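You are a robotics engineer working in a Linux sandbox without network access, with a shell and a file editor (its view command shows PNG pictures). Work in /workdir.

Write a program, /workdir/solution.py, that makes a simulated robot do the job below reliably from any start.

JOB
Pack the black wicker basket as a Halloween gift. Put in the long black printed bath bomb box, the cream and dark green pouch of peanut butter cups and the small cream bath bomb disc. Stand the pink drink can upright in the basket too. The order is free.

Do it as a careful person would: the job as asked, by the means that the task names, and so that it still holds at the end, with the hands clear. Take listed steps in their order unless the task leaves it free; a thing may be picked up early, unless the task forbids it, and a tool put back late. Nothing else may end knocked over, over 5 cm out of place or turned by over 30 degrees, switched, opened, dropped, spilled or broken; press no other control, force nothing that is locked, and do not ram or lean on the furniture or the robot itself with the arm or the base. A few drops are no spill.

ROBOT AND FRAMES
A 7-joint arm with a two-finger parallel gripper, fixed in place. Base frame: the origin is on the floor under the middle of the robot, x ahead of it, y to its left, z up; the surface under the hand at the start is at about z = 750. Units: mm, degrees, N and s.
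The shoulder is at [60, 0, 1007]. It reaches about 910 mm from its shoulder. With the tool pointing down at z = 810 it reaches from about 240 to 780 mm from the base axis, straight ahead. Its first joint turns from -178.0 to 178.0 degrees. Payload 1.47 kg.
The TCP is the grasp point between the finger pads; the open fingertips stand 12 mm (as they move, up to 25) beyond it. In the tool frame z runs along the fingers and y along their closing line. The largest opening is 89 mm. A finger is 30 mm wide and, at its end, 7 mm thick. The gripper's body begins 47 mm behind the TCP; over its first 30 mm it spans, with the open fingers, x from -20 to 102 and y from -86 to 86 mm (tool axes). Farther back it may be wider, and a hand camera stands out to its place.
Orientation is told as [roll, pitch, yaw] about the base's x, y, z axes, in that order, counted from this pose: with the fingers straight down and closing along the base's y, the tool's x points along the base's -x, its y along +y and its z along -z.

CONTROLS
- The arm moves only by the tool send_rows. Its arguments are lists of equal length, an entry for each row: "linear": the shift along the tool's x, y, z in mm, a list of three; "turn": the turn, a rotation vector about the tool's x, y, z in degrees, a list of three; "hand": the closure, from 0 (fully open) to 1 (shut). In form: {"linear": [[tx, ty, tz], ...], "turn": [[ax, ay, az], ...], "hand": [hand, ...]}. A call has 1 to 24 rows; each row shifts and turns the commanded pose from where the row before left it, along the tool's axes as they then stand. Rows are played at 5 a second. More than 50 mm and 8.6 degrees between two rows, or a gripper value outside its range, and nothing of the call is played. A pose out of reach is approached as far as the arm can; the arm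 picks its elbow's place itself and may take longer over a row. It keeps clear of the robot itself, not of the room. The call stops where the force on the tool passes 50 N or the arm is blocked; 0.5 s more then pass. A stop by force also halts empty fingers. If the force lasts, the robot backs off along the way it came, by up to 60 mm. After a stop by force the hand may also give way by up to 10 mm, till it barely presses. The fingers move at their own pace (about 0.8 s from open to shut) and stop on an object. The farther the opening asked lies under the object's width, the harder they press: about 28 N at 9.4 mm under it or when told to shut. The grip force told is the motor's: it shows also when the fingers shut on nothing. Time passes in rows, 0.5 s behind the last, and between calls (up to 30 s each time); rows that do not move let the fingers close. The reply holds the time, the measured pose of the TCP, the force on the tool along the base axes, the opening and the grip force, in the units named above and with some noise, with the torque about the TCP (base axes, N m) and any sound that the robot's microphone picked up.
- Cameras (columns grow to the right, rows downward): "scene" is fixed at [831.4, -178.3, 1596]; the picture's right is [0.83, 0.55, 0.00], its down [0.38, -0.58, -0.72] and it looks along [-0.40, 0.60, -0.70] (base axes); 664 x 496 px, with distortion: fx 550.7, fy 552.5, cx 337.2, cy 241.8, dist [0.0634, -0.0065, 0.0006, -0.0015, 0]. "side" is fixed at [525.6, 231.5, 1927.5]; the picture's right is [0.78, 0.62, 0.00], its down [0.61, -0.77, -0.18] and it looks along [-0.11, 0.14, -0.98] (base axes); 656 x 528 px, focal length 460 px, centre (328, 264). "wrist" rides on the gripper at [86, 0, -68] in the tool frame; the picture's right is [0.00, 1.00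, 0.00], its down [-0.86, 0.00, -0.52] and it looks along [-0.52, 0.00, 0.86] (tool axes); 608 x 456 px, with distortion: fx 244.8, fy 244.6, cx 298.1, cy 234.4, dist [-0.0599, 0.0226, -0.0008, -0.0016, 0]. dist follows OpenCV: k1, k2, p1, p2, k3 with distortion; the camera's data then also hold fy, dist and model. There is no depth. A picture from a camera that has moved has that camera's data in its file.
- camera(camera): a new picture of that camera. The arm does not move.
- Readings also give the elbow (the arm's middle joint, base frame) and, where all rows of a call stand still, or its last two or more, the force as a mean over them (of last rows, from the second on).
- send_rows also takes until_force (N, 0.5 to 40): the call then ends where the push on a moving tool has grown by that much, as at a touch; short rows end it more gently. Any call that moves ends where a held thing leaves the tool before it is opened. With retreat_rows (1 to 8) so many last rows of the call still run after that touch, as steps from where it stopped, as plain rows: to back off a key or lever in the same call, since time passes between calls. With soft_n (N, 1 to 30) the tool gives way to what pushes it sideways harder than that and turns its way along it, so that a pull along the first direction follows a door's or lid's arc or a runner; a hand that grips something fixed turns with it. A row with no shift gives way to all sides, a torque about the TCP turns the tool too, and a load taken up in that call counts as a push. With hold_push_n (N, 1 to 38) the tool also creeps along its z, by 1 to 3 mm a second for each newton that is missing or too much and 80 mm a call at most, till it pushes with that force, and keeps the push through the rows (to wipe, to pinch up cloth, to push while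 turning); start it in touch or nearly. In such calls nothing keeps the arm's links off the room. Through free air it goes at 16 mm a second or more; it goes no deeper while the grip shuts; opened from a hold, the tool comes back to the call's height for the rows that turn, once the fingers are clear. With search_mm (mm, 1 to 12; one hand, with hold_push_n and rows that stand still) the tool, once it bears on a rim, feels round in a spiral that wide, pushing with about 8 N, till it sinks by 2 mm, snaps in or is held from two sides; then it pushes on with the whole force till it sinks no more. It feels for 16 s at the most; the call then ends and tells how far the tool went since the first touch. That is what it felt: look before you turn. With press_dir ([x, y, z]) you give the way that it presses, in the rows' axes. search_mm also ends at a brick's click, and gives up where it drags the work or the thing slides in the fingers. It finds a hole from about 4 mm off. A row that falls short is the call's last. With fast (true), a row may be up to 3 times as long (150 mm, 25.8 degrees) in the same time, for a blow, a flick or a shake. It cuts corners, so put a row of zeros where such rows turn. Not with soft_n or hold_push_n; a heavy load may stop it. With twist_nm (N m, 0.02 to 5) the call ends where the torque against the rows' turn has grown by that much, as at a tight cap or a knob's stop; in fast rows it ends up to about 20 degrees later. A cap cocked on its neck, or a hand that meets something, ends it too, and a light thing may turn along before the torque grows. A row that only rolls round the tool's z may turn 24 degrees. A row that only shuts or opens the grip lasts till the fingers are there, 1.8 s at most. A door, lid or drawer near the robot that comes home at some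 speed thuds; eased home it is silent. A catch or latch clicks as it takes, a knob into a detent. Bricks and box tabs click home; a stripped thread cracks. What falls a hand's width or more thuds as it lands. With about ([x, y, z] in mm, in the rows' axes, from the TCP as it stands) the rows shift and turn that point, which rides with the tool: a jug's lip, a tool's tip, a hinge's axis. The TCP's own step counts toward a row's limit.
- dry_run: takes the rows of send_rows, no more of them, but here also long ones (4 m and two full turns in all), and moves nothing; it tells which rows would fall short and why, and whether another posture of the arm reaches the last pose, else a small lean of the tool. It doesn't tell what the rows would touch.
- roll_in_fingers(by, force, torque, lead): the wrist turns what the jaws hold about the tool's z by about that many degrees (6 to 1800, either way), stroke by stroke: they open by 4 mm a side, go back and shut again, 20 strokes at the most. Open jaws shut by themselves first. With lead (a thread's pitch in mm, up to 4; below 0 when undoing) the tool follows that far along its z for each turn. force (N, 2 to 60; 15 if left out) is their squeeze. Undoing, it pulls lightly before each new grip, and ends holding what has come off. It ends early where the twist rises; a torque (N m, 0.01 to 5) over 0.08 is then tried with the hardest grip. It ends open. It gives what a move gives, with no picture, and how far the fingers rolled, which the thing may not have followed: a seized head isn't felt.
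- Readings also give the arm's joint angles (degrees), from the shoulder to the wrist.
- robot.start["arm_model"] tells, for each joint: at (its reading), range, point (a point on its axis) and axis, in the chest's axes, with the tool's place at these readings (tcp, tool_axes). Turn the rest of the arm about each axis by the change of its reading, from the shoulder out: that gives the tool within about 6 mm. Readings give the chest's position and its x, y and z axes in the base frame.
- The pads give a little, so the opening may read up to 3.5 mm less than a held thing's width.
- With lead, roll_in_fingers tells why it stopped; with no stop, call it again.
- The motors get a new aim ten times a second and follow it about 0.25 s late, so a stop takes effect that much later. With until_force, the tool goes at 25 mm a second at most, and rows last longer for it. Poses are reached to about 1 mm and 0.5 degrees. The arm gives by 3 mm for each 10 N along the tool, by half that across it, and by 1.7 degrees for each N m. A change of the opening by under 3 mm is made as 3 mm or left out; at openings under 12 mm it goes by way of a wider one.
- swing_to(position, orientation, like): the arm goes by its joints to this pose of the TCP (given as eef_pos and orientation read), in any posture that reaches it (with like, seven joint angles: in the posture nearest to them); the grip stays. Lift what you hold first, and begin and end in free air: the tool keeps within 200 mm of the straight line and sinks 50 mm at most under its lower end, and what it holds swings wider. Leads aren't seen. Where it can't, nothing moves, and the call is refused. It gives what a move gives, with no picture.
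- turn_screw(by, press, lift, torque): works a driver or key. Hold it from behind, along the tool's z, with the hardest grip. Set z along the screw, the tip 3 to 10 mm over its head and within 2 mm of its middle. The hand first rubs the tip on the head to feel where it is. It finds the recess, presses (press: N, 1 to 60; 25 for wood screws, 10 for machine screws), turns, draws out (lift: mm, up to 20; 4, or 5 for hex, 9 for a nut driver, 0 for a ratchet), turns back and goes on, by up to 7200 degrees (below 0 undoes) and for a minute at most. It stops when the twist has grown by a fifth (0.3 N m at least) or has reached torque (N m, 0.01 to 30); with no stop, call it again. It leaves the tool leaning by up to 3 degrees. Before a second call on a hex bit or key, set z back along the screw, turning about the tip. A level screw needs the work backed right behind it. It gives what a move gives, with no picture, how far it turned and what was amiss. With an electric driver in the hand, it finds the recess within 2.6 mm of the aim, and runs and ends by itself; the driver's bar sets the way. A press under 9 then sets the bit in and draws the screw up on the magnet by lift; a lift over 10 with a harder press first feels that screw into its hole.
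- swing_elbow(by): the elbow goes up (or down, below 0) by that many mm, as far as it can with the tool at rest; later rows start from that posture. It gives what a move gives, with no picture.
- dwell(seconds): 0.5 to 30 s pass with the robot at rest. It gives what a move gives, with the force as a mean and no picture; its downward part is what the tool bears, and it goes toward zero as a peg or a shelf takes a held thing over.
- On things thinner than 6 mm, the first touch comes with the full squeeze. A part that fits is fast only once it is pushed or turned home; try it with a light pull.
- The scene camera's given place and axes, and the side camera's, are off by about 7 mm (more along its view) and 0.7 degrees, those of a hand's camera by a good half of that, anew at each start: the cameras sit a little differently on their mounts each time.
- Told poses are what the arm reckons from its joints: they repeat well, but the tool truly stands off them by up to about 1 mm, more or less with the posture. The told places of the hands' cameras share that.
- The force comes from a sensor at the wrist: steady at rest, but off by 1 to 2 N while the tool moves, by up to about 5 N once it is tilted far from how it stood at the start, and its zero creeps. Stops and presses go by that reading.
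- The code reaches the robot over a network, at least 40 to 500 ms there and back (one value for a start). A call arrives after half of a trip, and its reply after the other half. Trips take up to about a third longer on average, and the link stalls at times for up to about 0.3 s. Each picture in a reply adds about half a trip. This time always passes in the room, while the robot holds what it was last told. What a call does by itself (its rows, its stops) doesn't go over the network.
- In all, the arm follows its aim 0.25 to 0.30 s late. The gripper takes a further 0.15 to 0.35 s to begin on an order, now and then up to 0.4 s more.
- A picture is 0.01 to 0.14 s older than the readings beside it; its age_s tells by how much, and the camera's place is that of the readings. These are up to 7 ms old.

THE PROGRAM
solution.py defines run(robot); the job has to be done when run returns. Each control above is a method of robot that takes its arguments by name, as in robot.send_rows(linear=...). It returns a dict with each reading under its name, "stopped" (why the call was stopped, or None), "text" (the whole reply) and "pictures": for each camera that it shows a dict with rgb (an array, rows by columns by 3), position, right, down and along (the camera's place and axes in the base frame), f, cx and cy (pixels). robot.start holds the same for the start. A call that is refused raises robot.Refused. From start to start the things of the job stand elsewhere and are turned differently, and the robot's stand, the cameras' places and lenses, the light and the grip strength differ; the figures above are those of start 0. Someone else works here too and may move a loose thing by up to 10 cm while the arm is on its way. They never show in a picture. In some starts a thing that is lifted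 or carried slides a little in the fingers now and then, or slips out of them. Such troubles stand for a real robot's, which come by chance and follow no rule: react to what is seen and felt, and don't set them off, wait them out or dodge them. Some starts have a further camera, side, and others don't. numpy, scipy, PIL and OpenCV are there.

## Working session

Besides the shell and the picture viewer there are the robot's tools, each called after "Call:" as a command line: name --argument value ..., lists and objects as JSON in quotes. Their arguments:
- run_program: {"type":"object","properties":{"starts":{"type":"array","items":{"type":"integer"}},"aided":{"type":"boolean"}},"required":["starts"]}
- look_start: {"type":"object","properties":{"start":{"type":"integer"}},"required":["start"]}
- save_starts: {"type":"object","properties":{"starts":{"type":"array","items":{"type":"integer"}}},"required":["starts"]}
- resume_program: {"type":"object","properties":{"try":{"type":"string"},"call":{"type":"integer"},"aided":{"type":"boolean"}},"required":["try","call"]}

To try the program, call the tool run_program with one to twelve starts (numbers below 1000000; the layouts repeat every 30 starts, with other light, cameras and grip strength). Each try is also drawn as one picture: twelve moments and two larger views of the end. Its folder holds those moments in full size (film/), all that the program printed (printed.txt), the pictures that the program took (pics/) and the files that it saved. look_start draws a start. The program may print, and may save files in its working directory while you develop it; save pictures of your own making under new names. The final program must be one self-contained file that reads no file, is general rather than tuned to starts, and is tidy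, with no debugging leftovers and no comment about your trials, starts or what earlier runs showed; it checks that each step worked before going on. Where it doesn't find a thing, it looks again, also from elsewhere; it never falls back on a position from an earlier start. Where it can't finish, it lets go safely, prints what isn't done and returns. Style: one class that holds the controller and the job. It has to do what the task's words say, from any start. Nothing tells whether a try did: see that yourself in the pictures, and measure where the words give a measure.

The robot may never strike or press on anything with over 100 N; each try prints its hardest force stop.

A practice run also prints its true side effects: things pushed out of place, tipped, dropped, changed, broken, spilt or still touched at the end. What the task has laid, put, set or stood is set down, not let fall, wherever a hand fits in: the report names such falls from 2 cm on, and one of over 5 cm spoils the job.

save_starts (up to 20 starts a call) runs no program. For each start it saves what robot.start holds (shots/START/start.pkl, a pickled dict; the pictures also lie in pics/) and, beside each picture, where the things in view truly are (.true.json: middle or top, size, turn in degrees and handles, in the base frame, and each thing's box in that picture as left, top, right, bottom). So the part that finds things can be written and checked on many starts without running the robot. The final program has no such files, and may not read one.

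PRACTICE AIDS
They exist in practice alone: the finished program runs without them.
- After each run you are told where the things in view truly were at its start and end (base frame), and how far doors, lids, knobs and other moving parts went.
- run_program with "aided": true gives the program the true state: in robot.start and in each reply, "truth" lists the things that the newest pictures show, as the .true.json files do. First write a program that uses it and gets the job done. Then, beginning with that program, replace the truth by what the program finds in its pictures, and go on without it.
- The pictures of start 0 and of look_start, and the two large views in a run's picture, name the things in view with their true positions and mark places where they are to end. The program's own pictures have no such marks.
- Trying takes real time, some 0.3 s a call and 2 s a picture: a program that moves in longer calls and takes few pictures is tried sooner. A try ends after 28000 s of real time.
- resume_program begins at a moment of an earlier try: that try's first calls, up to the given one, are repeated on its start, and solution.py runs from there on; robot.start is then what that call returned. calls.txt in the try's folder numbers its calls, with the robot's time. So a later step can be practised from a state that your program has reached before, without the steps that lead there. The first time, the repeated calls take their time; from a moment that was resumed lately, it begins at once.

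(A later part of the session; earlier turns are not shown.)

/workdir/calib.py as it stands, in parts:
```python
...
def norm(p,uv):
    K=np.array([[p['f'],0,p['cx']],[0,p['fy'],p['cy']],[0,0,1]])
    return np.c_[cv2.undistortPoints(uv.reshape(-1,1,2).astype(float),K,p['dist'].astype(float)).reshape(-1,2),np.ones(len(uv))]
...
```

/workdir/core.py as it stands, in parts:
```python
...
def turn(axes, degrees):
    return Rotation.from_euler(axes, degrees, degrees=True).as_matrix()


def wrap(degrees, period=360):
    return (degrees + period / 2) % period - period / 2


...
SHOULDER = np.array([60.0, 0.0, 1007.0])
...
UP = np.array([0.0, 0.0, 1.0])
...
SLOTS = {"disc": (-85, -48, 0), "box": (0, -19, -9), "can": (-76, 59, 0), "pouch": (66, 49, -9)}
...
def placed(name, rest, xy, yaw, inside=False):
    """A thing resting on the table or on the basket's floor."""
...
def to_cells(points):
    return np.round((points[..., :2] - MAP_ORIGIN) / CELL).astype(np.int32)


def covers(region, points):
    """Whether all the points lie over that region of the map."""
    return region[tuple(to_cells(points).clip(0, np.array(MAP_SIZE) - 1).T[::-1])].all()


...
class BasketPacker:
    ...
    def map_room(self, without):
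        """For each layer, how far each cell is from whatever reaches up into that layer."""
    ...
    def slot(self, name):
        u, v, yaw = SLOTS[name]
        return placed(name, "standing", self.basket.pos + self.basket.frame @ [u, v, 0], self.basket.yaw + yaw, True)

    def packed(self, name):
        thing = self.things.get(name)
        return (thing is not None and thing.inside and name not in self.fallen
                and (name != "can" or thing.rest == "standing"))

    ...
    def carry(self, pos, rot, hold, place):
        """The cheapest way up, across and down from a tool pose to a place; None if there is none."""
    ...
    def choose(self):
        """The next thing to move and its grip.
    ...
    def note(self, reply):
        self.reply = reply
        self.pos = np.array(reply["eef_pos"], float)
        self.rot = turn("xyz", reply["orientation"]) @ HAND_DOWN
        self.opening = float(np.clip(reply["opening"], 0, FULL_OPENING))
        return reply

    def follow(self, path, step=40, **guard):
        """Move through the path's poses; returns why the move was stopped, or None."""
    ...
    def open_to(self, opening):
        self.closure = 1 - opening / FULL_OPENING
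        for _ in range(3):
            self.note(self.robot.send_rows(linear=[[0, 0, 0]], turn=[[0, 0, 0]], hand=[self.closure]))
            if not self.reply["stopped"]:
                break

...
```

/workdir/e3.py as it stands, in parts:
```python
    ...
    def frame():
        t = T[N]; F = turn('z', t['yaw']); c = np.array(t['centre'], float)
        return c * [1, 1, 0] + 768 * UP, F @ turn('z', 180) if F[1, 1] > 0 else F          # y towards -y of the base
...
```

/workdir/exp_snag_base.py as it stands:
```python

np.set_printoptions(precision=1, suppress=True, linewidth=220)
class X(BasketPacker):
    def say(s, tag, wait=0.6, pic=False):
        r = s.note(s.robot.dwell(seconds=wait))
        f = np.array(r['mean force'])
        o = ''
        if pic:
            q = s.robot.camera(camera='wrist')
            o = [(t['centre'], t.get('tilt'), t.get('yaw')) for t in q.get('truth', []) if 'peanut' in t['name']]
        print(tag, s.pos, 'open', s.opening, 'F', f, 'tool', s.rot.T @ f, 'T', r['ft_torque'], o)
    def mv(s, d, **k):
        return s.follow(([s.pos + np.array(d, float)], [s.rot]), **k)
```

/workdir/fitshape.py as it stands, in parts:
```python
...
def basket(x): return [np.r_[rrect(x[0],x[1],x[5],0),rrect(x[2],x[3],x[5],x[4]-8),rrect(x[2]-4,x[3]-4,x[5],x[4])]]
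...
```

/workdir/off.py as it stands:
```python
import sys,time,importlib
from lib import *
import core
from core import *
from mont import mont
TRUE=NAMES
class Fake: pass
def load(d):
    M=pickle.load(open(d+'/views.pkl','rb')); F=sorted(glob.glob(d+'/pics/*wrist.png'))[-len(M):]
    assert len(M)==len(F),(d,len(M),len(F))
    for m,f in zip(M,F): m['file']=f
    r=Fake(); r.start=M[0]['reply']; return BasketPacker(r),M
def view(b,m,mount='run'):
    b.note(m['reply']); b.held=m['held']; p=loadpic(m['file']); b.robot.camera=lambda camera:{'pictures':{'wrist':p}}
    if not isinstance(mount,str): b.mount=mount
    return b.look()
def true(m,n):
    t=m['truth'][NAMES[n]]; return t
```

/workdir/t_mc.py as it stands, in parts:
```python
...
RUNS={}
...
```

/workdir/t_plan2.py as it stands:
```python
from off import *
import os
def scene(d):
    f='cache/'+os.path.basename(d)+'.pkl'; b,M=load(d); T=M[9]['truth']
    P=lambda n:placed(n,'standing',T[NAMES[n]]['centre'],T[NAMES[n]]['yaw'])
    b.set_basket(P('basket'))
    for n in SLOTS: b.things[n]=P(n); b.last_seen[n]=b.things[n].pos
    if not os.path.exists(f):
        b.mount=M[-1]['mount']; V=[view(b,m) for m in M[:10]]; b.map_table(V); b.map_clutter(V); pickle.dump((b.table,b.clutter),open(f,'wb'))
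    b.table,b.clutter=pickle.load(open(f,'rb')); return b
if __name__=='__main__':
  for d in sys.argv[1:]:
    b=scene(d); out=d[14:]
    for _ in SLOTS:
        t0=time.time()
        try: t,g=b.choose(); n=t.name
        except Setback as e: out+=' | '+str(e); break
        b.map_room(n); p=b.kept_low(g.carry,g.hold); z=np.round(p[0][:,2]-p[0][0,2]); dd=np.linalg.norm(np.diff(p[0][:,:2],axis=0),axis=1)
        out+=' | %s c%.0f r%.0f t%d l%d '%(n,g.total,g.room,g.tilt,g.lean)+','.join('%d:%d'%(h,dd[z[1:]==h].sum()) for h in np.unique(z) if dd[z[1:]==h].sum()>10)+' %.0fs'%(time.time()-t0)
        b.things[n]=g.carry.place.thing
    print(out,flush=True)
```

Call:
resume_program --try "058_start406" --call 150 --aided true

```text
start 406: the program ran to its end; ended at 449 s after 91 calls; force stops 0; side effects: peanut pouch is still touched; picture: runs/061_start406/film.png
truly, at the start (base frame, mm): black bath bomb box middle [515.0, 622.0, 804.0], turned -162.0 degrees; boo basket middle [378.0, 279.0, 846.0], turned 135.0 degrees; pouch of peanut butter cups middle [767.0, 140.0, 847.0], turned -143.0 degrees; drink can middle [398.0, 680.0, 807.0], turned -140.0 degrees; basket top [378.0, 279.0, 756.0], turned 135.0 degrees; bath bomb disc middle [-15.0, 598.0, 773.0], turned -72.0 degrees
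truly, at the end (base frame, mm): black bath bomb box middle [364.0, 270.0, 810.0], turned -54.0 degrees; boo basket middle [378.0, 279.0, 846.0], turned 135.0 degrees; pouch of peanut butter cups middle [491.0, 272.0, 851.0]; drink can middle [372.0, 377.0, 813.0], turned -156.0 degrees; basket top [378.0, 279.0, 756.0], turned 135.0 degrees; bath bomb disc middle [275.0, 309.0, 779.0], turned -30.0 degrees; bath bomb box flap middle [438.0, 168.0, 809.0], turned to -0.0 degrees (shut 0.0, open 150.0); wooden gift tag middle [728.0, 304.0, 752.0], turned 85.0 degrees; wooden gift tag middle [767.0, 378.0, 752.0], turned 143.0 degrees; ink pad middle [668.0, -54.0, 757.0], turned 135.0 degrees; ink pad lid middle [617.0, -105.0, 753.0], turned to 180.0 degrees (shut 0.0, open 180.0)
truly, parts that move: bath bomb box flap turns from 0 (shut) to 150 (open) degrees: 0 at the start, 0 to 0 on the way, -0 at the end; ink pad lid turns from 0 (shut) to 180 (open) degrees: 180 at the start, 180 to 180 on the way, 180 at the end
start [458.4 265.9 953.2] open 88.5 F [ 0.1 -0.4 -2.2] tool [-0.8 -0.1  2.1] T [0.04, 0.11, -0.01] 
reclose 0 1.5 test [458.9 265.7 952.6] open 88.9 F [ 0.1 -0.3  0.2] tool [-0.2 -0.1 -0.2] T [0.03, 0.0, 0.0] [([489.0, 277.0, 851.0], None, None)]
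reclose 1 1.5 test [458.7 266.4 953.2] open 88.9 F [-0.2 -0.4  0. ] tool [-0.2 -0.3 -0.1] T [0.05, -0.03, -0.01] [([490.0, 276.0, 851.0], None, None)]
reclose 2 1.5 test [459.4 265.7 952.6] open 88.9 F [-0.1 -0.3  0.2] tool [-0.2 -0.2 -0.2] T [0.04, -0.01, 0.0] [([489.0, 276.0, 851.0], None, None)]
reclose 3 1.5 test [458.7 266.2 953.7] open 88.2 F [-0.2 -0.4 -2.3] tool [-0.7 -0.3  2.3] T [0.03, 0.1, 0.0] [([496.0, 274.0, 871.0], None, None)]
reclose 4 1.5 test [459.  266.8 953. ] open 88.9 F [-0.  -0.3  0.1] tool [-0.3 -0.2 -0.1] T [0.03, -0.03, 0.0] [([491.0, 273.0, 851.0], None, None)]
reclose 5 1.5 test [459.2 266.  953.1] open 88.5 F [-0.1 -0.4 -2.1] tool [-0.7 -0.3  2. ] T [0.06, 0.08, -0.02] [([497.0, 273.0, 871.0], None, None)]
reclose 6 1.5 test [458.6 266.5 952.5] open 88.9 F [-0.1 -0.2 -0. ] tool [-0.2 -0.2 -0. ] T [0.02, -0.02, -0.01] [([492.0, 273.0, 851.0], None, None)]
reclose 7 1.5 test [459.  266.3 953. ] open 88.5 F [-0.3 -0.4 -2.2] tool [-0.6 -0.4  2.1] T [0.04, 0.05, -0.02] [([497.0, 274.0, 871.0], None, None)]
reclose 8 1.5 test [458.7 266.1 952.6] open 88.5 F [-0.1 -0.3 -2. ] tool [-0.6 -0.2  1.9] T [0.03, 0.09, -0.01] [([497.0, 274.0, 871.0], None, None)]
reclose 9 1.5 test [459.3 265.7 952.9] open 88.9 F [ 0.  -0.4 -0.2] tool [-0.4 -0.2  0.1] T [0.05, 0.01, -0.01] [([492.0, 273.0, 851.0], None, None)]
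reclose 10 1.5 test [459.5 266.2 953.1] open 88.9 F [-0.1 -0.3 -0.1] tool [-0.2 -0.3  0. ] T [0.03, -0.02, -0.01] [([492.0, 273.0, 851.0], None, None)]
reclose 11 1.5 test [459.6 266.2 952.6] open 88.5 F [-0.3 -0.4 -2.1] tool [-0.6 -0.4  2. ] T [0.05, 0.07, -0.01] [([498.0, 273.0, 870.0], None, None)]
reclose 12 1.5 test [459.  265.8 953.4] open 88.9 F [-0.  -0.3 -0.1] tool [-0.2 -0.1  0. ] T [0.03, -0.01, -0.01] [([492.0, 273.0, 851.0], None, None)]
reclose 13 1.5 test [459.1 266.3 952.9] open 88.5 F [-0.  -0.4  0. ] tool [-0.3 -0.2 -0.1] T [0.04, -0.01, -0.01] [([492.0, 272.0, 851.0], None, None)]
```

```bash
cd /workdir && cut -c1-150 runs/036_start6/log.txt; cut -c1-150 runs/038_start6/log.txt; tail -22 runs/056_start364/log.txt | cut -c1-200; cat exp_pouch.py | head -60
```

```text
[1 228s] RES start [ 491.7  241.4 1180.3] open 2.3 load 2.3 [-0.06, 0.23, -2.32] [488.0, 244.0, 1107.0] inhand [-17.4   0.8  71.4]
[4 234s] RES o 12 [492.2 241.8 921.1] open 11.3 load 0.7 [0.04, 0.71, -0.65] [489.0, 247.0, 852.0] inhand [-18.   -1.3  67. ]
[6 236s] RES o 20 [492.2 241.8 920.6] open 20.0 load 1.2 [-0.02, 0.68, -1.17] [491.0, 249.0, 854.0] inhand [-17.5  -4.1  64.5]
[8 239s] RES o 35 [491.8 241.7 920.4] open 33.6 load 2.0 [0.08, 0.6, -2.01] [493.0, 250.0, 854.0] inhand [-16.5  -6.7  64.5]
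[11 242s] RES CHECK part open [492.  241.5 972.6] open 33.6 load 2.1 [0.15, 0.38, -2.07] [494.0, 251.0, 909.0] inhand [-16.6  -8.2  61.6]
[17 251s] RES pump [491.4 241.3 922. ] open 20.0 load 2.4 [0.25, 0.34, -2.36] [488.0, 245.0, 858.0] inhand [-16.2  -0.1  62.1]
[20 254s] RES CHECK pump [491.3 241.6 972.1] open 19.7 load 2.2 [-0.14, 0.52, -2.2] [488.0, 248.0, 907.0] inhand [-18.2  -2.1  62.9]
[23 258s] RES dip 15 [491.6 241.3 907.8] open 20.0 load -0.0 [0.19, 0.1, 0.01] [493.0, 239.0, 850.0] inhand [-7.6  0.7 57.4]
[26 261s] RES CHECK dip20 15 [491.9 241.1 971.1] open 19.1 load 2.0 [0.12, 0.43, -2.05] [492.0, 240.0, 909.0] inhand [-10.5   0.4  61.2]
[29 265s] RES dip 30 [492.1 242.2 893.4] open 19.1 load -2.9 [-0.18, 0.3, 2.91] [489.0, 244.0, 846.0] inhand [-11.6   0.8  46.1]
[32 269s] RES CHECK dip20 30 [491.  240.9 970.2] open 18.8 load 2.1 [0.21, 0.54, -2.11] [488.0, 245.0, 907.0] inhand [-16.1  -0.6  61.3]
[35 273s] RES dip 45 [492.8 242.6 880.8] open 20.3 load -5.0 [0.02, 0.34, 5.02] [488.0, 240.0, 840.0] inhand [-8.8  5.4 39.8]
[38 277s] RES CHECK dip20 45 [490.6 240.8 968.6] open 19.7 load 2.6 [0.38, 0.71, -2.57] [487.0, 244.0, 909.0] inhand [-15.3   0.4  57.8]
[41 282s] RES dx 40 [520.1 213.6 918.9] open 19.1 load 1.9 [0.24, 0.63, -1.93] [513.0, 223.0, 851.0] inhand [-23.5  -1.6  64.8]
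[45 286s] RES CHECK dx 40 [492.  241.6 971.3] open 19.7 load 2.0 [0.45, 0.35, -1.96] [486.0, 249.0, 903.0] inhand [-21.4  -1.   65.5]
[48 292s] RES dx -40 [464.3 269.3 904.5] open 20.0 load -0.2 [1.04, -0.41, 0.17] [473.0, 259.0, 850.0] inhand [ 3.5  1.1 56. ]
[52 296s] RES CHECK dx -40 [491.  241.  971.7] open 19.1 load 1.9 [0.14, 0.39, -1.87] [486.0, 248.0, 903.0] inhand [-20.6  -1.5  66.1]
[1 228s] RES start [ 491.7  241.4 1180.3] open 2.3 load 2.3 [-0.06, 0.23, -2.32] [488.0, 244.0, 1107.0] inhand [-17.4   0.8  71.4]
[4 235s] RES open [492.2 241.8 920.9] open 87.6 load 2.7 [0.15, 0.06, -2.72] [510.0, 266.0, 864.0] inhand [-14.4 -29.7  55.2]
[7 239s] RES spin 40 [492.3 242.  931.7] open 87.3 load 2.0 [0.56, 0.57, -1.99] [525.0, 237.0, 877.0] inhand [ -0.2 -25.6  58.6]
[10 242s] RES CHECK spin 40 [491.3 241.5 972. ] open 87.3 load 1.9 [-0.26, 0.36, -1.85] [512.0, 263.0, 920.0] inhand [ -9.4 -29.9  51.1]
[13 247s] RES spin -40 [492.3 241.2 932.2] open 86.7 load 1.9 [-0.09, 0.07, -1.86] [489.0, 271.0, 877.0] inhand [-13.4 -35.5  50. ]
[16 250s] RES CHECK spin -40 [491.5 241.3 972.2] open 87.6 load 2.4 [0.13, 0.39, -2.43] [515.0, 262.0, 920.0] inhand [ -7.  -31.3  51.7]
[19 253s] RES lean 35 [492.1 241.9 946.4] open 87.3 load 2.1 [-0.38, 0.2, -2.15] [500.0, 246.0, 910.0] inhand [-3.8 14.  34.5]
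[22 256s] RES CHECK lean 35 [491.7 241.2 972.7] open 87.6 load 2.1 [-0.14, 0.03, -2.1] [514.0, 262.0, 921.0] inhand [ -8.  -30.6  51. ]
[25 259s] RES lean -35 [491.4 240.6 946.8] open 87.6 load 2.4 [0.12, 0.41, -2.4] [510.0, 251.0, 874.0] inhand [ -7.1 -58.2  48.1]
[28 262s] RES CHECK lean -35 [491.9 242.1 971.6] open 87.6 load 2.3 [-0.04, 0.41, -2.31] [515.0, 262.0, 920.0] inhand [ -6.8 -30.7  51. ]
[32 267s] RES dy -45 [523.6 273.6 921.9] open 87.3 load 2.6 [-0.54, -0.36, -2.62] [525.0, 274.0, 878.0] inhand [-7.  -1.  43.4]
[35 270s] RES CHECK dy -45 [491.7 241.6 972.3] open 87.6 load 2.0 [0.17, 0.01, -1.96] [515.0, 262.0, 920.0] inhand [ -7.1 -31.3  51.6]
[39 275s] RES dy 45 [459.4 209.2 921.3] open 87.3 load 2.0 [0.21, 0.31, -2.02] [486.0, 234.0, 869.0] inhand [ -8.  -36.2  51.8]
[42 279s] RES CHECK dy 45 [491.4 241.3 971.7] open 87.6 load 2.1 [0.2, 0.67, -2.11] [514.0, 262.0, 920.0] inhand [ -7.7 -30.6  51.1]
[45 284s] RES shake 30 [491.7 241.8 907.3] open 87.3 load 1.9 [-0.17, 0.16, -1.95] [511.0, 259.0, 856.0] inhand [ -7.5 -26.   50.7]
[48 287s] RES CHECK shake 30 [491.9 241.1 972. ] open 87.6 load 2.0 [0.14, 0.15, -1.96] [515.0, 261.0, 920.0] inhand [ -7.1 -30.6  51.5]
[51 293s] RES shake 60 [491.3 241.4 906.9] open 87.6 load 1.8 [0.14, 0.23, -1.75] [518.0, 255.0, 857.0] inhand [  0.6 -28.2  50.9]
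[54 296s] RES CHECK shake 60 [491.5 241.8 972.2] open 87.6 load 2.2 [-0.09, 0.59, -2.22] [520.0, 255.0, 923.0] inhand [  1.8 -29.7  50.2]
[156 327s] load 1.4 940.9
[158 330s] load 1.6 959.2
[159 333s] load 1.5 959.2
[160 334s] MOVED black bath bomb box [400.0, 231.0, 810.0] 122.0 -> [396.0, 228.0, 811.0] 122.0 6 tcp [493.1, 232.7, 977.1]
[161 336s] load 0.8 976.6
[161 336s] after tcp [493.1 232.7 976.6] open 88.8 gf 0 j [ 21.   3.  22. 118. -41.  65. 107.] | at [463.0, 199.0, 838.0] tilt None [0.8, 0.1, -0.7]
[162 338s] MOVED black bath bomb box [393.0, 226.0, 812.0] 122.0 -> [374.0, 234.0, 813.0] 116.0 22 tcp [492.9, 232.4, 1130.0]
[162 338s] MOVED bath bomb disc [307.0, 266.0, 779.0] -135.0 -> [292.0, 257.0, 779.0] -150.0 0 tcp [492.9, 232.4, 1130.0]
[164 339s] MOVED black bath bomb box [370.0, 237.0, 813.0] 119.0 -> [366.0, 231.0, 812.0] 128.0 10 tcp [441.4, 214.6, 1130.0]
[164 339s] MOVED bath bomb disc [291.0, 256.0, 780.0] -152.0 -> [284.0, 253.0, 779.0] -154.0 0 tcp [441.4, 214.6, 1130.0]
[165 344s] MOVED black bath bomb box [366.0, 231.0, 812.0] 128.0 -> [381.0, 252.0, 812.0] 124.0 26 tcp [384.1, 270.7, 1129.6]
[165 344s] MOVED bath bomb disc [284.0, 253.0, 779.0] -154.0 -> [263.0, 275.0, 764.0] -87.0 90 tcp [384.1, 270.7, 1129.6]
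[166 344s] refit 2 basket s [412. 243.] y315 q0.76-0.23 bare0.04 px95297 ERR [-0.4 -1.8] yaw 0 tilt 0 z 846.0 shift 0 turn 0
[166 344s] refit 2 can s in [425. 348.] y345 q0.37-0.35 bare0.03 px3143 pink0.13 ERR [ 8.9 16.4] yaw 75 tilt 0 z 813.0 shift 18 turn 0
[166 344s] refit 2 pouch s in [481. 211.] y302 q0.48-0.34 bare0.01 px7805 green0.05 ERR [-35.7 -11.3] yaw None tilt None z 848.0 shift 24 turn -13
[166 344s] PRINT Setback: the drink can is not seen where it was put.
[189 372s] find basket s [411. 243.] y135 q0.73-0.16 bare0.03 px158119 ERR [1.2 2.5] yaw 0 tilt 0 z 846.0 belief 0.69 next 0.24 standing [342.4 239.9]
[189 372s] after tcp [ 309.   456.3 1150.3] open 88.8 gf 0 j [  54.   13.    7.   70.    4.   98. -101.] | at [509.0, 187.0, 848.0] tilt None [-0.2, -0.3, -0.3]
[193 382s] refit 2 basket s [413. 243.] y315 q0.82-0.22 bare0.04 px95359 ERR [-0.2 -1.5] yaw 0 tilt 0 z 846.0 shift 1 turn 0
[193 382s] find can s in [506. 172.] y0 q0.63-0.16 bare0.00 px1595 pink0.06 ERR [  94. -162.] yaw -90 tilt 0 z 813.0 belief 0.36 next 0.18 lying [526.8 195.9]
[193 382s] PRINT The basket is packed.
[193 382s] END real 852

def run(robot):
    spy = Spy(robot); d = Dev(spy); T = spy.th; spy.busy = TRUE['pouch']
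    d.clutter = np.zeros(MAP_X.shape, np.float32); d.mount = np.zeros(6); opn = lambda o: BasketPacker.open_to(d, o)
    for az in (-45, 45):
        if TRUE['pouch'] in T: break
        d.swing(*viewpoint(bearing(d.pos) + az, 450, 1230, 33)); d.look()
    t = T[TRUE['pouch']]; p = placed('pouch', 'standing', t['centre'], t['yaw'])
    def load(): return -d.note(spy.dwell(seconds=0.6))['mean force'][2]
    def go(pos, rot, **k): return d.follow(([pos], [rot]), **k)
    def free(pos, rot, zero):
        go(pos + 65 * UP, rot, step=13); v = load() - zero
        if v > 1: go(pos, rot, step=13)
        return v < 1
    try:
        g = [g for g in d.grips(p) if g.lean == 0][0]; rot = g.rot; xy = g.pos * [1, 1, 0]
        d.swing(*[a[0] for a in d.approach(g.pos, rot)]); opn(89); go(xy + 1020 * UP, rot); zero = load(); spy.log('tilt', g.tilt)
        for h in HEIGHTS:
            pos = xy + (750 + h) * UP; go(pos, rot, step=20); opn(0); o = d.opening
            s1 = go(pos + 100 * UP, rot, step=20); go(pos + 100 * UP + 60 * rot[:, 1], rot, step=25); go(pos + 100 * UP, rot, step=25); w = load() - zero; d.look(); c = T[TRUE['pouch']]['centre']
            go(pos + 30 * UP, rot, step=20); go(pos - 10 * UP, rot, step=3, until_force=3); pos = d.pos; res = 'stuck'
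            opn(89)
            if free(pos, rot, zero): res = 'free'
            elif go(pos - 20 * UP, rot, step=5) or free(pos, rot, zero): res = 'push20'
            elif go(pos - 40 * UP, rot, step=5) or free(pos, rot, zero): res = 'push40'
            elif go(pos, turn('z', 25) @ rot) or go(pos, turn('z', -25) @ rot) or go(pos, rot) or free(pos, rot, zero): res = 'roll'
            elif go(pos + 30 * rot[:, 1], rot, step=8) or go(pos - 30 * rot[:, 1], rot, step=8) or go(pos, rot, step=8) or free(pos, rot, zero): res = 'side'
            d.look(); c2 = T[TRUE['pouch']]['centre']; spy.log('RES h', h, 'open %.1f w %.1f hang %.0f down %.0f' % (o, w, 947 - c[2], pos[2] - 750), res, c2)
            if res == 'stuck' or c2[2] < 825: break
            xy = (np.array(c2) + rot[:, 0] * 0) * [1, 1, 0]
    except Exception: spy.log(traceback.format_exc())
```

```bash
cd /workdir && for d in 033_start6 045_start101 050_start219 050_start221 056_start364; do echo $d; grep -B3 -A1 'open_to 89\|open_to 8[0-9]' runs/$d/log.txt | tail -5 | cut -c1-170; done; sed -n '108,118p' runs/033_start6/calls.txt | tr '\n' ';'
```

```text
033_start6
[109 227s] load 2.3 1179.9
[109 227s] lower tcp [ 491.8  241.6 1179.9] open 2.0 gf 26 j [ 25.   6.  10.  76. -11.  97.  79.] | at [487.0, 244.0, 1107.0] tilt None slide [-4.1  1.7 -7.4]
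[111 236s] STOP send_rows  row 1: FORCE [491.2, 240.5, 982.9] [1.6, -1.2, -1.3] open 2.9
[113 243s] open_to 89.0 tcp [492.  240.3 922.1] open 87.9 gf 0 j [ 23.   6.  10. 118. -13.  54.  85.] | at [499.0, 261.0, 885.0] tilt None slide [ -2.1 -19.7 -43.5]
[115 247s] load 2.2 976.2
045_start101
[199 439s] load 2.2 1178.8
[199 439s] lower tcp [ 254.5 -394.4 1178.8] open 1.6 gf 20 j [-82.  -3.   6.  87.  20.  99. -99.] | at [256.0, -391.0, 1087.0] tilt None slide [-1.4 -2.6 12.6]
[201 452s] STOP send_rows  row 18: FORCE [254.1, -394.2, 937.5] [0.1, 0.4, 1.1] open 1.6
[203 456s] open_to 89.0 tcp [ 253.4 -394.6  922.1] open 88.3 gf 0 j [ -77.   -0.    4.  126.   23.   60. -111.] | at [264.0, -412.0, 854.0] tilt None slide [  5.8  20.4 -
[205 459s] load 2.2 972.9
050_start219
[109 217s] load 2.2 1180.0
[109 217s] lower tcp [ 339.6 -318.2 1180. ] open 1.3 gf 24 j [-58.  -6.   9.  89.   1.  98. -76.] | at [355.0, -307.0, 1081.0] tilt None slide [18.8 -2.7 19.5]
[111 230s] STOP send_rows  row 18: FORCE [340.5, -318.9, 940.7] [-0.8, 0.6, 0.3] open 1.7
[113 234s] open_to 89.0 tcp [ 339.8 -317.6  922.9] open 88.4 gf 0 j [-60.  -6.  11. 130.   1.  55. -77.] | at [361.0, -329.0, 853.0] tilt None slide [13.7 20.4 -9.8]
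[115 237s] load 2.0 940.1
050_start221
[143 281s] load 2.4 1179.1
[143 281s] lower tcp [ 265.1 -387.7 1179.1] open 1.2 gf 25 j [-79.  -3.   5.  87.  20.  99. -98.] | at [268.0, -387.0, 1086.0] tilt None slide [-1.6  0.4 13.9]
[145 294s] STOP send_rows  row 19: FORCE [265.7, -387.9, 937.8] [0.5, -0.4, 0.2] open 1.6
[147 297s] open_to 89.0 tcp [ 266.2 -387.4  922. ] open 88.8 gf 0 j [ -82.   -1.   11.  126.   23.   60. -110.] | at [279.0, -404.0, 854.0] tilt None slide [ 7.7 21.1 -9.
[149 300s] load 2.6 941.5
056_start364
[141 291s] load 2.9 1181.3
[141 291s] lower tcp [ 494.1  230.2 1181.3] open 1.7 gf 24 j [ 22.   0.  23.  89. -35.  91.  89.] | at [503.0, 222.0, 1097.0] tilt None slide [ 7.4 -0.8 11. ]
[144 306s] MOVED black bath bomb box [409.0, 238.0, 810.0] 126.0 -> [401.0, 232.0, 810.0] 122.0 0 tcp [493.6, 231.2, 923.4]
[144 306s] open_to 89.0 tcp [493.6 231.2 923.4] open 88.8 gf 0 j [ 21.   7.  21. 122. -44.  59. 113.] | at [481.0, 203.0, 850.0] tilt None slide [12.8 28.5  1.6]
[146 309s] load 2.0 940.6
108 225.3 s camera;109 226.7 s dwell;110 235.5 s send_rows;111 236.3 s send_rows;112 241.4 s send_rows;113 243.4 s send_rows;114 245.5 s send_rows;115 246.8 s dwell;116 250.5 s send_rows;117 252.6 s send_rows;118 253.8 s dwell;
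```

```bash
cd /workdir && cat > e_s3.py <<'E'
def run(robot):
    x = X(robot); x.closure = 0.0
    p, R = x.pos, x.rot
    out = []
    def test(tag):
        x.follow(([p + 36 * UP], [R]), step=13)
        r = x.note(robot.dwell(seconds=0.6)); f = -r['mean force'][2]
        out.append('%s:%.1f' % (tag, f))
        x.follow(([p], [R]), step=13, until_force=6)
    test('open')
    for k in range(10):
        x.open_to(0); o = x.opening; x.open_to(89)
        test('%.1f' % o)
    print(*out)
    x.say('end', pic=True)
E
cat core.py exp_snag_base.py e_s3.py > solution.py
```

```text
(no output)
```

Call:
resume_program --try "033_start6" --call 113 --aided true

```text
start 6: the program ran to its end; ended at 341 s after 55 calls; force stops 0; side effects: none; picture: runs/062_start6/film.png
truly, at the start (base frame, mm): black bath bomb box middle [617.0, 472.0, 804.0], turned -102.0 degrees; boo basket middle [414.0, 244.0, 846.0], turned 135.0 degrees; pouch of peanut butter cups middle [838.0, 41.0, 847.0], turned -78.0 degrees; drink can middle [395.0, 635.0, 807.0], turned -143.0 degrees; basket top [414.0, 244.0, 756.0], turned 135.0 degrees; bath bomb disc middle [146.0, 426.0, 773.0], turned -178.0 degrees
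truly, at the end (base frame, mm): black bath bomb box middle [399.0, 236.0, 810.0], turned -54.0 degrees; boo basket middle [414.0, 244.0, 846.0], turned 135.0 degrees; pouch of peanut butter cups middle [506.0, 226.0, 846.0]; drink can middle [401.0, 337.0, 813.0], turned -158.0 degrees; basket top [414.0, 244.0, 756.0], turned 135.0 degrees; bath bomb disc middle [324.0, 258.0, 779.0], turned 137.0 degrees; bath bomb box flap middle [474.0, 134.0, 809.0], turned to 0.0 degrees (shut 0.0, open 150.0); wooden gift tag middle [764.0, 269.0, 752.0], turned 85.0 degrees; wooden gift tag middle [803.0, 343.0, 752.0], turned 143.0 degrees; ink pad middle [703.0, -89.0, 757.0], turned 135.0 degrees; ink pad lid middle [652.0, -140.0, 753.0], turned to 180.0 degrees (shut 0.0, open 180.0)
truly, parts that move: bath bomb box flap turns from 0 (shut) to 150 (open) degrees: 0 at the start, 0 to 0 on the way, 0 at the end; ink pad lid turns from 0 (shut) to 180 (open) degrees: 180 at the start, 180 to 180 on the way, 180 at the end
open:2.1 5.2:2.4 2.9:2.1 2.3:2.0 1.7:2.2 2.3:1.9 2.0:2.0 2.3:2.3 2.0:-0.1 1.7:0.1 3.2:0.1
end [491.  239.9 922.2] open 88.7 F [-0.4  0.2  0.2] tool [-0.4  0.1 -0.3] T [-0.01, -0.06, 0.02] [([506.0, 226.0, 846.0], None, None)]
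```

Call:
resume_program --try "056_start364" --call 144 --aided true

```text
start 364: the program ran to its end; ended at 396 s after 55 calls; force stops 0; side effects: none; picture: runs/063_start364/film.png
truly, at the start (base frame, mm): black bath bomb box middle [678.0, 507.0, 804.0], turned 47.0 degrees; boo basket middle [414.0, 244.0, 846.0], turned 135.0 degrees; pouch of peanut butter cups middle [818.0, 149.0, 847.0], turned 75.0 degrees; drink can middle [349.0, 580.0, 807.0], turned -73.0 degrees; basket top [414.0, 244.0, 756.0], turned 135.0 degrees; bath bomb disc middle [174.0, 468.0, 773.0], turned -77.0 degrees
truly, at the end (base frame, mm): black bath bomb box middle [374.0, 215.0, 812.0], turned 120.0 degrees; boo basket middle [414.0, 244.0, 846.0], turned 135.0 degrees; pouch of peanut butter cups middle [436.0, 174.0, 843.0]; drink can middle [412.0, 334.0, 813.0], turned -90.0 degrees; basket top [414.0, 244.0, 756.0], turned 135.0 degrees; bath bomb disc middle [307.0, 266.0, 779.0], turned -136.0 degrees; bath bomb box flap middle [312.0, 325.0, 811.0], turned to 0.0 degrees (shut 0.0, open 150.0); wooden gift tag middle [764.0, 269.0, 752.0], turned 85.0 degrees; wooden gift tag middle [803.0, 343.0, 752.0], turned 143.0 degrees; ink pad middle [703.0, -89.0, 757.0], turned 135.0 degrees; ink pad lid middle [652.0, -140.0, 753.0], turned to 180.0 degrees (shut 0.0, open 180.0)
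truly, parts that move: ink pad lid turns from 0 (shut) to 180 (open) degrees: 180 at the start, 180 to 180 on the way, 180 at the end; bath bomb box flap turns from 0 (shut) to 150 (open) degrees: 0 at the start, 0 to 0 on the way, 0 at the end
open:0.9 0.0:0.8 0.0:0.9 0.0:0.8 0.0:0.7 0.0:0.8 0.0:0.8 0.0:0.9 0.0:0.9 0.0:0.8 0.0:0.8
end [493.6 231.  923.6] open 88.8 F [ 0.8 -0.2 -0.6] tool [ 0.2 -0.4  0.9] T [-0.01, 0.09, -0.04] [([436.0, 174.0, 843.0], None, None)]
```

```bash
cd /workdir && cat > e_s3.py <<'E'
def run(robot):
    x = X(robot); x.closure = 0.0
    p, R = x.pos, x.rot
    out = []
    def test(tag):
        x.follow(([p + 36 * UP], [R]), step=13)
        r = x.note(robot.dwell(seconds=0.6)); f = -r['mean force'][2]
        out.append('%s:%.1f' % (tag, f))
    for k in range(14):
        x.follow(([p - DIP * UP], [R @ turn('x', LEAN)]), step=13, until_force=6)
        x.open_to(0); o = x.opening; x.open_to(89)
        test('%.1f' % o)
    print(*out)
DIP, LEAN = 15, 0
E
cat core.py exp_snag_base.py e_s3.py > solution.py
```

```text
(no output)
```

Call:
resume_program --try "033_start6" --call 113 --aided true

```text
start 6: the program ran to its end; ended at 372 s after 70 calls; force stops 0; side effects: peanut pouch is still touched; picture: runs/064_start6/film.png
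truly, at the start (base frame, mm): black bath bomb box middle [617.0, 472.0, 804.0], turned -102.0 degrees; boo basket middle [414.0, 244.0, 846.0], turned 135.0 degrees; pouch of peanut butter cups middle [838.0, 41.0, 847.0], turned -78.0 degrees; drink can middle [395.0, 635.0, 807.0], turned -143.0 degrees; basket top [414.0, 244.0, 756.0], turned 135.0 degrees; bath bomb disc middle [146.0, 426.0, 773.0], turned -178.0 degrees
truly, at the end (base frame, mm): black bath bomb box middle [399.0, 236.0, 810.0], turned -54.0 degrees; boo basket middle [414.0, 244.0, 846.0], turned 135.0 degrees; pouch of peanut butter cups middle [510.0, 268.0, 897.0]; drink can middle [401.0, 337.0, 813.0], turned -158.0 degrees; basket top [414.0, 244.0, 756.0], turned 135.0 degrees; bath bomb disc middle [324.0, 258.0, 779.0], turned 137.0 degrees; bath bomb box flap middle [474.0, 134.0, 809.0], turned to 0.0 degrees (shut 0.0, open 150.0); wooden gift tag middle [764.0, 269.0, 752.0], turned 85.0 degrees; wooden gift tag middle [803.0, 343.0, 752.0], turned 143.0 degrees; ink pad middle [703.0, -89.0, 757.0], turned 135.0 degrees
truly, parts that move: bath bomb box flap turns from 0 (shut) to 150 (open) degrees: 0 at the start, 0 to 0 on the way, 0 at the end; ink pad lid turns from 0 (shut) to 180 (open) degrees: 180 at the start, 180 to 180 on the way, 180 at the end
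3.2:2.6 2.3:2.2 2.3:2.1 2.3:1.9 2.0:2.3 2.3:2.1 2.3:2.0 2.3:2.5 2.3:1.9 2.3:2.1 2.3:2.1 2.3:2.0 2.3:2.4 2.3:2.0
```

```bash
cd /workdir && sed -i 's/^DIP, LEAN.*/DIP, LEAN = -12, 0/' e_s3.py && cat core.py exp_snag_base.py e_s3.py > solution.py
```

```text
(no output)
```

Call:
resume_program --try "033_start6" --call 113 --aided true

```text
start 6: the program ran to its end; ended at 354 s after 70 calls; force stops 0; side effects: peanut pouch is still touched; picture: runs/065_start6/film.png
truly, at the start (base frame, mm): black bath bomb box middle [617.0, 472.0, 804.0], turned -102.0 degrees; boo basket middle [414.0, 244.0, 846.0], turned 135.0 degrees; pouch of peanut butter cups middle [838.0, 41.0, 847.0], turned -78.0 degrees; drink can middle [395.0, 635.0, 807.0], turned -143.0 degrees; basket top [414.0, 244.0, 756.0], turned 135.0 degrees; bath bomb disc middle [146.0, 426.0, 773.0], turned -178.0 degrees
truly, at the end (base frame, mm): black bath bomb box middle [399.0, 236.0, 810.0], turned -54.0 degrees; boo basket middle [414.0, 244.0, 846.0], turned 135.0 degrees; pouch of peanut butter cups middle [513.0, 266.0, 917.0]; drink can middle [401.0, 337.0, 813.0], turned -158.0 degrees; basket top [414.0, 244.0, 756.0], turned 135.0 degrees; bath bomb disc middle [324.0, 258.0, 779.0], turned 137.0 degrees; bath bomb box flap middle [474.0, 134.0, 809.0], turned to -0.0 degrees (shut 0.0, open 150.0); wooden gift tag middle [764.0, 269.0, 752.0], turned 85.0 degrees; wooden gift tag middle [803.0, 343.0, 752.0], turned 143.0 degrees; ink pad middle [703.0, -89.0, 757.0], turned 135.0 degrees
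truly, parts that move: bath bomb box flap turns from 0 (shut) to 150 (open) degrees: 0 at the start, 0 to 0 on the way, -0 at the end; ink pad lid turns from 0 (shut) to 180 (open) degrees: 180 at the start, 180 to 180 on the way, 180 at the end
1.7:2.4 4.1:2.2 3.5:2.3 3.5:2.2 3.5:2.4 3.5:2.1 4.1:1.8 3.5:2.0 3.5:2.6 3.5:2.4 3.5:2.1 3.5:2.1 3.5:1.9 3.5:1.9
```

```bash
cd /workdir && cat t_mc.py; cat t_mc3.py | head -50; cat st.py | head -40; cat slips.py | head -30
```

```text
from t_plan2 import *
from multiprocessing import Pool
cv2.setNumThreads(1)
RUNS={}
for p in ('043','044','045','048','050','056'):
    for d in sorted(glob.glob('runs/%s_*'%p)): RUNS.setdefault(int(d.split('start')[1])%30,d)
LIM=dict(pouch=855,box=835,can=835,disc=720)
def make(seed):
    rng=np.random.default_rng(seed); b=scene(RUNS[sorted(RUNS)[seed%len(RUNS)]])
    for n in SLOTS:
        b.map_room(n); t=b.things[n]
        for _ in range(200):
            m=placed(n,'standing',t.pos[:2]+rng.uniform(-100,100,2),rng.uniform(-180,180)); P=b.skins[n]@m.rot.T+m.pos
            if b.room(P)>=22 and covers(b.table,P+(P-m.pos)*0.2) and np.hypot(*(m.pos-SHOULDER)[:2])<LIM[n] and np.any(np.abs(b.basket.frame.T@(m.pos-b.basket.pos))[:2]>[187,137]): b.things[n]=m; b.last_seen[n]=m.pos; break
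    return b
def one(seed):
    b=make(seed); out='%d'%seed; b.idle_looks=1; t0=time.time()
    for _ in range(14):
        if all(b.packed(n) for n in SLOTS): return 'OK '+out+' %.0fs'%(time.time()-t0)
        try: t,g=b.choose(); n=t.name
        except Setback as e:
            if b.idle_looks>=3: return 'FAIL '+out+' | '+str(e)[-20:]+' '+' '.join('%s r%.0f y%.0f'%(n,np.hypot(*(t.pos-SHOULDER)[:2]),wrap(t.yaw-bearing(t.pos))) for n,t in b.things.items() if not t.inside)
            b.idle_looks=3; out+=' | stuck'; continue
        out+=' | %s%s c%.0f r%.0f'%(n,'' if g.inside else ' TABLE',g.total,g.room); b.things[n]=g.carry.place.thing; b.last_seen[n]=b.things[n].pos; b.idle_looks=0
        if not g.inside: b.shifted[n]+=1; b.idle_looks=1
    return 'LOOP '+out
if __name__=='__main__':
    with Pool(2) as P:
        for r in P.imap_unordered(one,eval(sys.argv[1])): print(r,flush=True)
from t_mc import *
np.set_printoptions(precision=1,suppress=True)
for seed in (1,30):
    b=make(seed); t0=time.time(); g=b.plan(b.things['box']); print(seed,g and (g.total,g.room,g.stroke[-5],g.rot[:,2],g.rot[:,1]),time.time()-t0)
from off import *
import os
def state(run, call):
    """The planner's state after the survey that ends at this log call (things from the program's own finds)."""
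    f='cache/%s_%d.pkl'%(run,call); b,M=load('runs/'+run); k=max(i for i,m in enumerate(M) if m['n']<=call); b.mount=M[-1]['mount']
    b.M=M; b.k=k; b.truth=M[k]['truth']
    if not os.path.exists(f):
        V=[view(b,m) for m in M[k-11:k-1]]; B=[view(b,m) for m in M[k-1:k+1]]
        b.map_table(V); b.basket=M[k]['basket']; b.things={n:t for n,t in M[k]['things'].items() if t.inside}
        for n in SLOTS:
            if n not in b.things:
                b.last_seen[n]=np.array(b.truth[NAMES[n]]['centre']); t=b.find(n,V)
                if t: b.things[n]=t
        b.map_clutter(V); pickle.dump((b.table,b.clutter,b.basket,b.things,b.last_seen),open(f,'wb'))
    b.table,b.clutter,b.basket,b.things,b.last_seen=pickle.load(open(f,'rb')); return b
def top(b,extra=()):
    im=np.full(MAP_X.shape+(3,),60,np.uint8); im[b.table]=(60,200,230); c=b.clutter>0; im[c]=np.clip(255-(b.clutter[c]-750),0,255)[:,None]*[1,.3,.3]
    for t in [b.basket,*b.things.values(),*extra]:
        cv2.polylines(im,[cv2.convexHull(to_cells(np.concatenate(parts_of(t))))],True,(0,0,0) if t.name=='basket' else (0,0,255),1)
    cv2.circle(im,tuple(map(int,to_cells(SHOULDER))),3,(255,255,255),-1)
    for r in (720,850): cv2.circle(im,tuple(map(int,to_cells(SHOULDER))),int(r/CELL),(255,255,255),1)
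    return im[::-1][40:-40,100:]
import glob,re
for f in sorted(glob.glob('runs/0[3-9]*/log.txt')):
    st=f.split('/')[1]
    if int(st[:3])<38: continue
    L=open(f).read().split('\n'); name=None
    for i,l in enumerate(L):
        m=re.search(r'PLAN (?:uv \[.*?\] )?(\w+) ',l)
        if m: name=m[1]
        if 'open_to 0' in l: t0=int(re.match(r'\[\d+ (\d+)',l)[1]); z0=float(re.search(r'tcp \[\s*\S+\s+\S+\s+([\d.]+)',l)[1])
        if name and 'STOP' in l and 'left the tool' in l:
            t=int(re.match(r'\[\d+ (\d+)',l)[1]); z=float(re.search(r'tool \[\S+ \S+ ([\d.]+)',l)[1])
            nx=next((x for x in L[i:] if re.search('(find|NOTFOUND) '+name,x)),''); m=re.search(r'(find|NOTFOUND) \w+ (\w( in)?)',nx)
            print(st[:3]+'_'+st[9:],name,'%ds'%(t-t0),'h%d'%(z-z0),m and (m[2] if m[1]=='find' else 'LOST'),end=' | ')
```

```bash
cd /workdir && cat t_plan2.py | head -40; python slips.py; cat wall.py | head -60
```

```text
from off import *
import os
def scene(d):
    f='cache/'+os.path.basename(d)+'.pkl'; b,M=load(d); T=M[9]['truth']
    P=lambda n:placed(n,'standing',T[NAMES[n]]['centre'],T[NAMES[n]]['yaw'])
    b.set_basket(P('basket'))
    for n in SLOTS: b.things[n]=P(n); b.last_seen[n]=b.things[n].pos
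    if not os.path.exists(f):
        b.mount=M[-1]['mount']; V=[view(b,m) for m in M[:10]]; b.map_table(V); b.map_clutter(V); pickle.dump((b.table,b.clutter),open(f,'wb'))
    b.table,b.clutter=pickle.load(open(f,'rb')); return b
if __name__=='__main__':
  for d in sys.argv[1:]:
    b=scene(d); out=d[14:]
    for _ in SLOTS:
        t0=time.time()
        try: t,g=b.choose(); n=t.name
        except Setback as e: out+=' | '+str(e); break
        b.map_room(n); p=b.kept_low(g.carry,g.hold); z=np.round(p[0][:,2]-p[0][0,2]); dd=np.linalg.norm(np.diff(p[0][:,:2],axis=0),axis=1)
        out+=' | %s c%.0f r%.0f t%d l%d '%(n,g.total,g.room,g.tilt,g.lean)+','.join('%d:%d'%(h,dd[z[1:]==h].sum()) for h in np.unique(z) if dd[z[1:]==h].sum()>10)+' %.0fs'%(time.time()-t0)
        b.things[n]=g.carry.place.thing
    print(out,flush=True)
043_1 pouch 5s h39 s | 043_20 pouch 4s h120 s | 045_103 pouch 5s h252 s | 045_103 pouch 3s h52 None | 045_104 can 8s h56 l | 045_104 pouch 4s h152 s | 045_106 box 12s h192 l | 045_106 box 13s h208 l | 045_107 disc 5s h240 LOST | 045_109 can 3s h54 l | 048_112 disc 5s h241 l | 050_205 can 4s h42 s | 056_341 disc 4s h79 l | 056_343 can 6s h128 s | 056_351 pouch 2s h105 s | 056_357 disc 3s h150 s | 056_357 disc 5s h147 l | 056_357 can 5s h240 l | 056_357 box 9s h52 s | 056_357 can 4s h57 l | 056_357 can 7s h84 l | 
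def run(robot):
    spy = Spy(robot); d = Dev(spy); t0 = time.time()
    import builtins
    globals()['print'] = lambda *a, **k: builtins.print(*a, **k) if k else (spy.log('PRINT', *a), builtins.print(*[str(x)[:90] for x in a]))
    try:
        d.map_table([d.make_view(c, spy.start) for c in spy.start['pictures']]); d.survey(0); B = d.basket; box = d.things['box']; d.map_room('box')
        def places(hold, inside):
            out = []
            for spin in (0, 180):
                t = placed('box', 'standing', B.pos + B.frame @ [0, 230, 0], B.yaw + spin); rot = t.rot @ hold.rot.T
                out.append(Record(cost=0, pos=t.pos - rot @ hold.pos, rot=rot, thing=t))
            return out
        d.places = places; g = d.plan_grip(box, False); d.pick_up(box, g); d.put_down(False, g.carry); del d.places
        rot = min((B.frame @ turn('zx', [0, 0]) @ turn('z', a) @ turn('y', 0) @ HAND_DOWN for a in (90, -90)), key=lambda r: abs(posture(B.pos, r)[0][6]))
        rot = B.frame @ turn('x', 14) @ B.frame.T @ rot
        at = lambda v, z: (B.pos + B.frame @ [0, v, 0]) * [1, 1, 0] + z * UP
        d.recover(); d.swing(drawn_in(at(290, TRAVEL_Z), rot), rot); BasketPacker.open_to(d, 60)
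        rot2 = B.frame @ turn('x', -25) @ turn('z', 90) @ HAND_DOWN
        if abs(posture(at(290, 800), rot2)[0][6]) > 90 or not reachable(at(290, 800), rot2): rot2 = rot
        d.follow((drawn_in(np.array([at(300, 900), at(300, 790)]), np.array([rot, rot])), [rot, rot]), until_force=5)
        d.follow(([at(134 + 36 + GAP + 17, 790)], [rot]), step=6); d.follow(([at(280, 800)], [rot]), step=10); d.recover()
        spy.camera(camera='scene'); spy.log('DROP', 'box at', B.frame.T @ (spy.th[TRUE['box']]['centre'] - B.pos), spy.th[TRUE['box']])
        d.handled.clear(); d.pack()
    except Exception: spy.log(traceback.format_exc()); builtins.print(traceback.format_exc()[-300:])
    pickle.dump(spy.views, open('views.pkl', 'wb'))
GAP = 25
```

```bash
cd /workdir && cat > t_wall.py <<'E'
from t_mc import *
KINDS=[('disc','lying'),('disc','standing'),('can','standing'),('can','lying'),('box','standing'),('box','lying'),('pouch','standing')]
def make_wall(seed):
    rng=np.random.default_rng(seed); name,rest=KINDS[seed%7]; b=scene(RUNS[sorted(RUNS)[(seed//7)%len(RUNS)]])
    for n in SLOTS:
        if n==name: break
        b.things[n]=b.slot(n)
    b.map_room(name); t=b.things[name]; B=b.basket
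    for _ in range(3000):
        s=rng.uniform(0.05,1); xy=B.pos[:2]+(t.pos[:2]-B.pos[:2])*s+rng.normal(0,50,2)
        m=placed(name,rest,xy,rng.uniform(-180,180)); P=b.skins[name]@m.rot.T+m.pos; Q=(P-B.pos)@B.frame
        h=(P[:,2]-750)/136; gap=np.maximum(abs(Q[:,0])-163-21*np.minimum(h,1),abs(Q[:,1])-113-21*np.minimum(h,1)).min()
        if not 0<gap<GAP or not covers(b.table,P): continue
        others=[np.linalg.norm((b.skins[n]@o.rot.T+o.pos)[::3,None]-P[None,::3],axis=2).min() for n,o in b.things.items() if n!=name and not o.inside]
        if min(others+[99])>15 and (b.clutter[tuple(to_cells(P).T[::-1])]<790).all():
            b.things[name]=m; b.last_seen[name]=m.pos; b.handled[name]=1; b.fallen.add(name); b.gap=gap; return b,m
    return None,None
GAP=45
def one(seed):
    b,m=make_wall(seed)
    if b is None: return 'SKIP %d'%seed
    t0=time.time(); uv=(m.pos-b.basket.pos)@b.basket.frame
    out='%d %s %s gap%.0f uv %.0f %.0f yaw%.0f r%.0f'%(seed,m.name,m.rest,b.gap,uv[0],uv[1],wrap(m.yaw-b.basket.yaw),np.hypot(*(m.pos-SHOULDER)[:2])); b.idle_looks=1
    for _ in range(6):
        try: t,g=b.choose(); n=t.name
        except Setback as e: return 'FAIL '+out
        if g.hold is None:
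            if (n,t.rest)==('box','lying') and g.stroke[:,2].min()<-15:
                side=np.sign((g.stroke[2])@t.frame[:,1]); new=placed(n,'standing',t.pos+65*side*t.frame[:,1],t.yaw); out+=' | tip'
            else: new=placed(n,t.rest,t.pos+g.stroke[-5]/1.15,t.yaw); out+=' | drag'
            out+=' c%.0f r%.0f'%(g.total,g.room); b.things[n]=new; b.last_seen[n]=new.pos; b.shifted[n]+=1; continue
        out+=' | %s%s c%.0f r%.0f'%(n,'' if g.inside else ' TABLE',g.total,g.room); b.things[n]=g.carry.place.thing; b.last_seen[n]=b.things[n].pos; b.fallen.discard(n)
        if not g.inside: b.shifted[n]+=1
        if b.packed(m.name): return 'OK '+out+' %.0fs'%(time.time()-t0)
    return 'LOOP '+out
if __name__=='__main__':
    with Pool(2) as P:
        for r in P.imap_unordered(one,eval(sys.argv[1])): print(r,flush=True)
E
OMP_NUM_THREADS=1 timeout 570 python t_wall.py 'range(140)' > wall1.txt; awk '{print $3,$4,$1}' wall1.txt | sort | uniq -c; grep -v '^OK' wall1.txt | sort -k3,4 | cut -c1-110
```

```text
      1 box lying FAIL
      6 box lying OK
      7 box standing OK
      2 can lying FAIL
      5 can lying OK
      2 can standing FAIL
      6 can standing OK
      1 disc lying FAIL
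      1 disc lying LOOP
      6 disc lying OK
      6 disc standing FAIL
      1 disc standing LOOP
      1 disc standing OK
      6 pouch standing OK
FAIL 5 box lying gap7 uv 44 203 yaw169 r729
FAIL 38 can lying gap20 uv -231 -90 yaw75 r434
FAIL 45 can lying gap5 uv -187 151 yaw34 r584
FAIL 16 can standing gap11 uv -223 47 yaw-10 r540
FAIL 37 can standing gap14 uv -226 -29 yaw-125 r486
FAIL 7 disc lying gap7 uv -197 90 yaw-9 r496 | can c29 r72
LOOP 35 disc lying gap7 uv -196 47 yaw83 r546 | can c30 r59 | box TABLE c166 r73 | box TABLE c80 r31 | box TAB
FAIL 15 disc standing gap24 uv -216 -65 yaw-11 r430 | can c29 r57
FAIL 22 disc standing gap9 uv -201 22 yaw-172 r471
FAIL 29 disc standing gap15 uv -198 7 yaw-110 r447 | can c27 r44
FAIL 43 disc standing gap17 uv -200 -26 yaw-108 r415
FAIL 50 disc standing gap25 uv -215 -31 yaw45 r415 | can c29 r70
FAIL 8 disc standing gap26 uv -218 120 yaw12 r527 | can c29 r72
LOOP 36 disc standing gap17 uv -203 14 yaw119 r518 | can c30 r59 | box TABLE c166 r73 | box TABLE c80 r31 | bo
```

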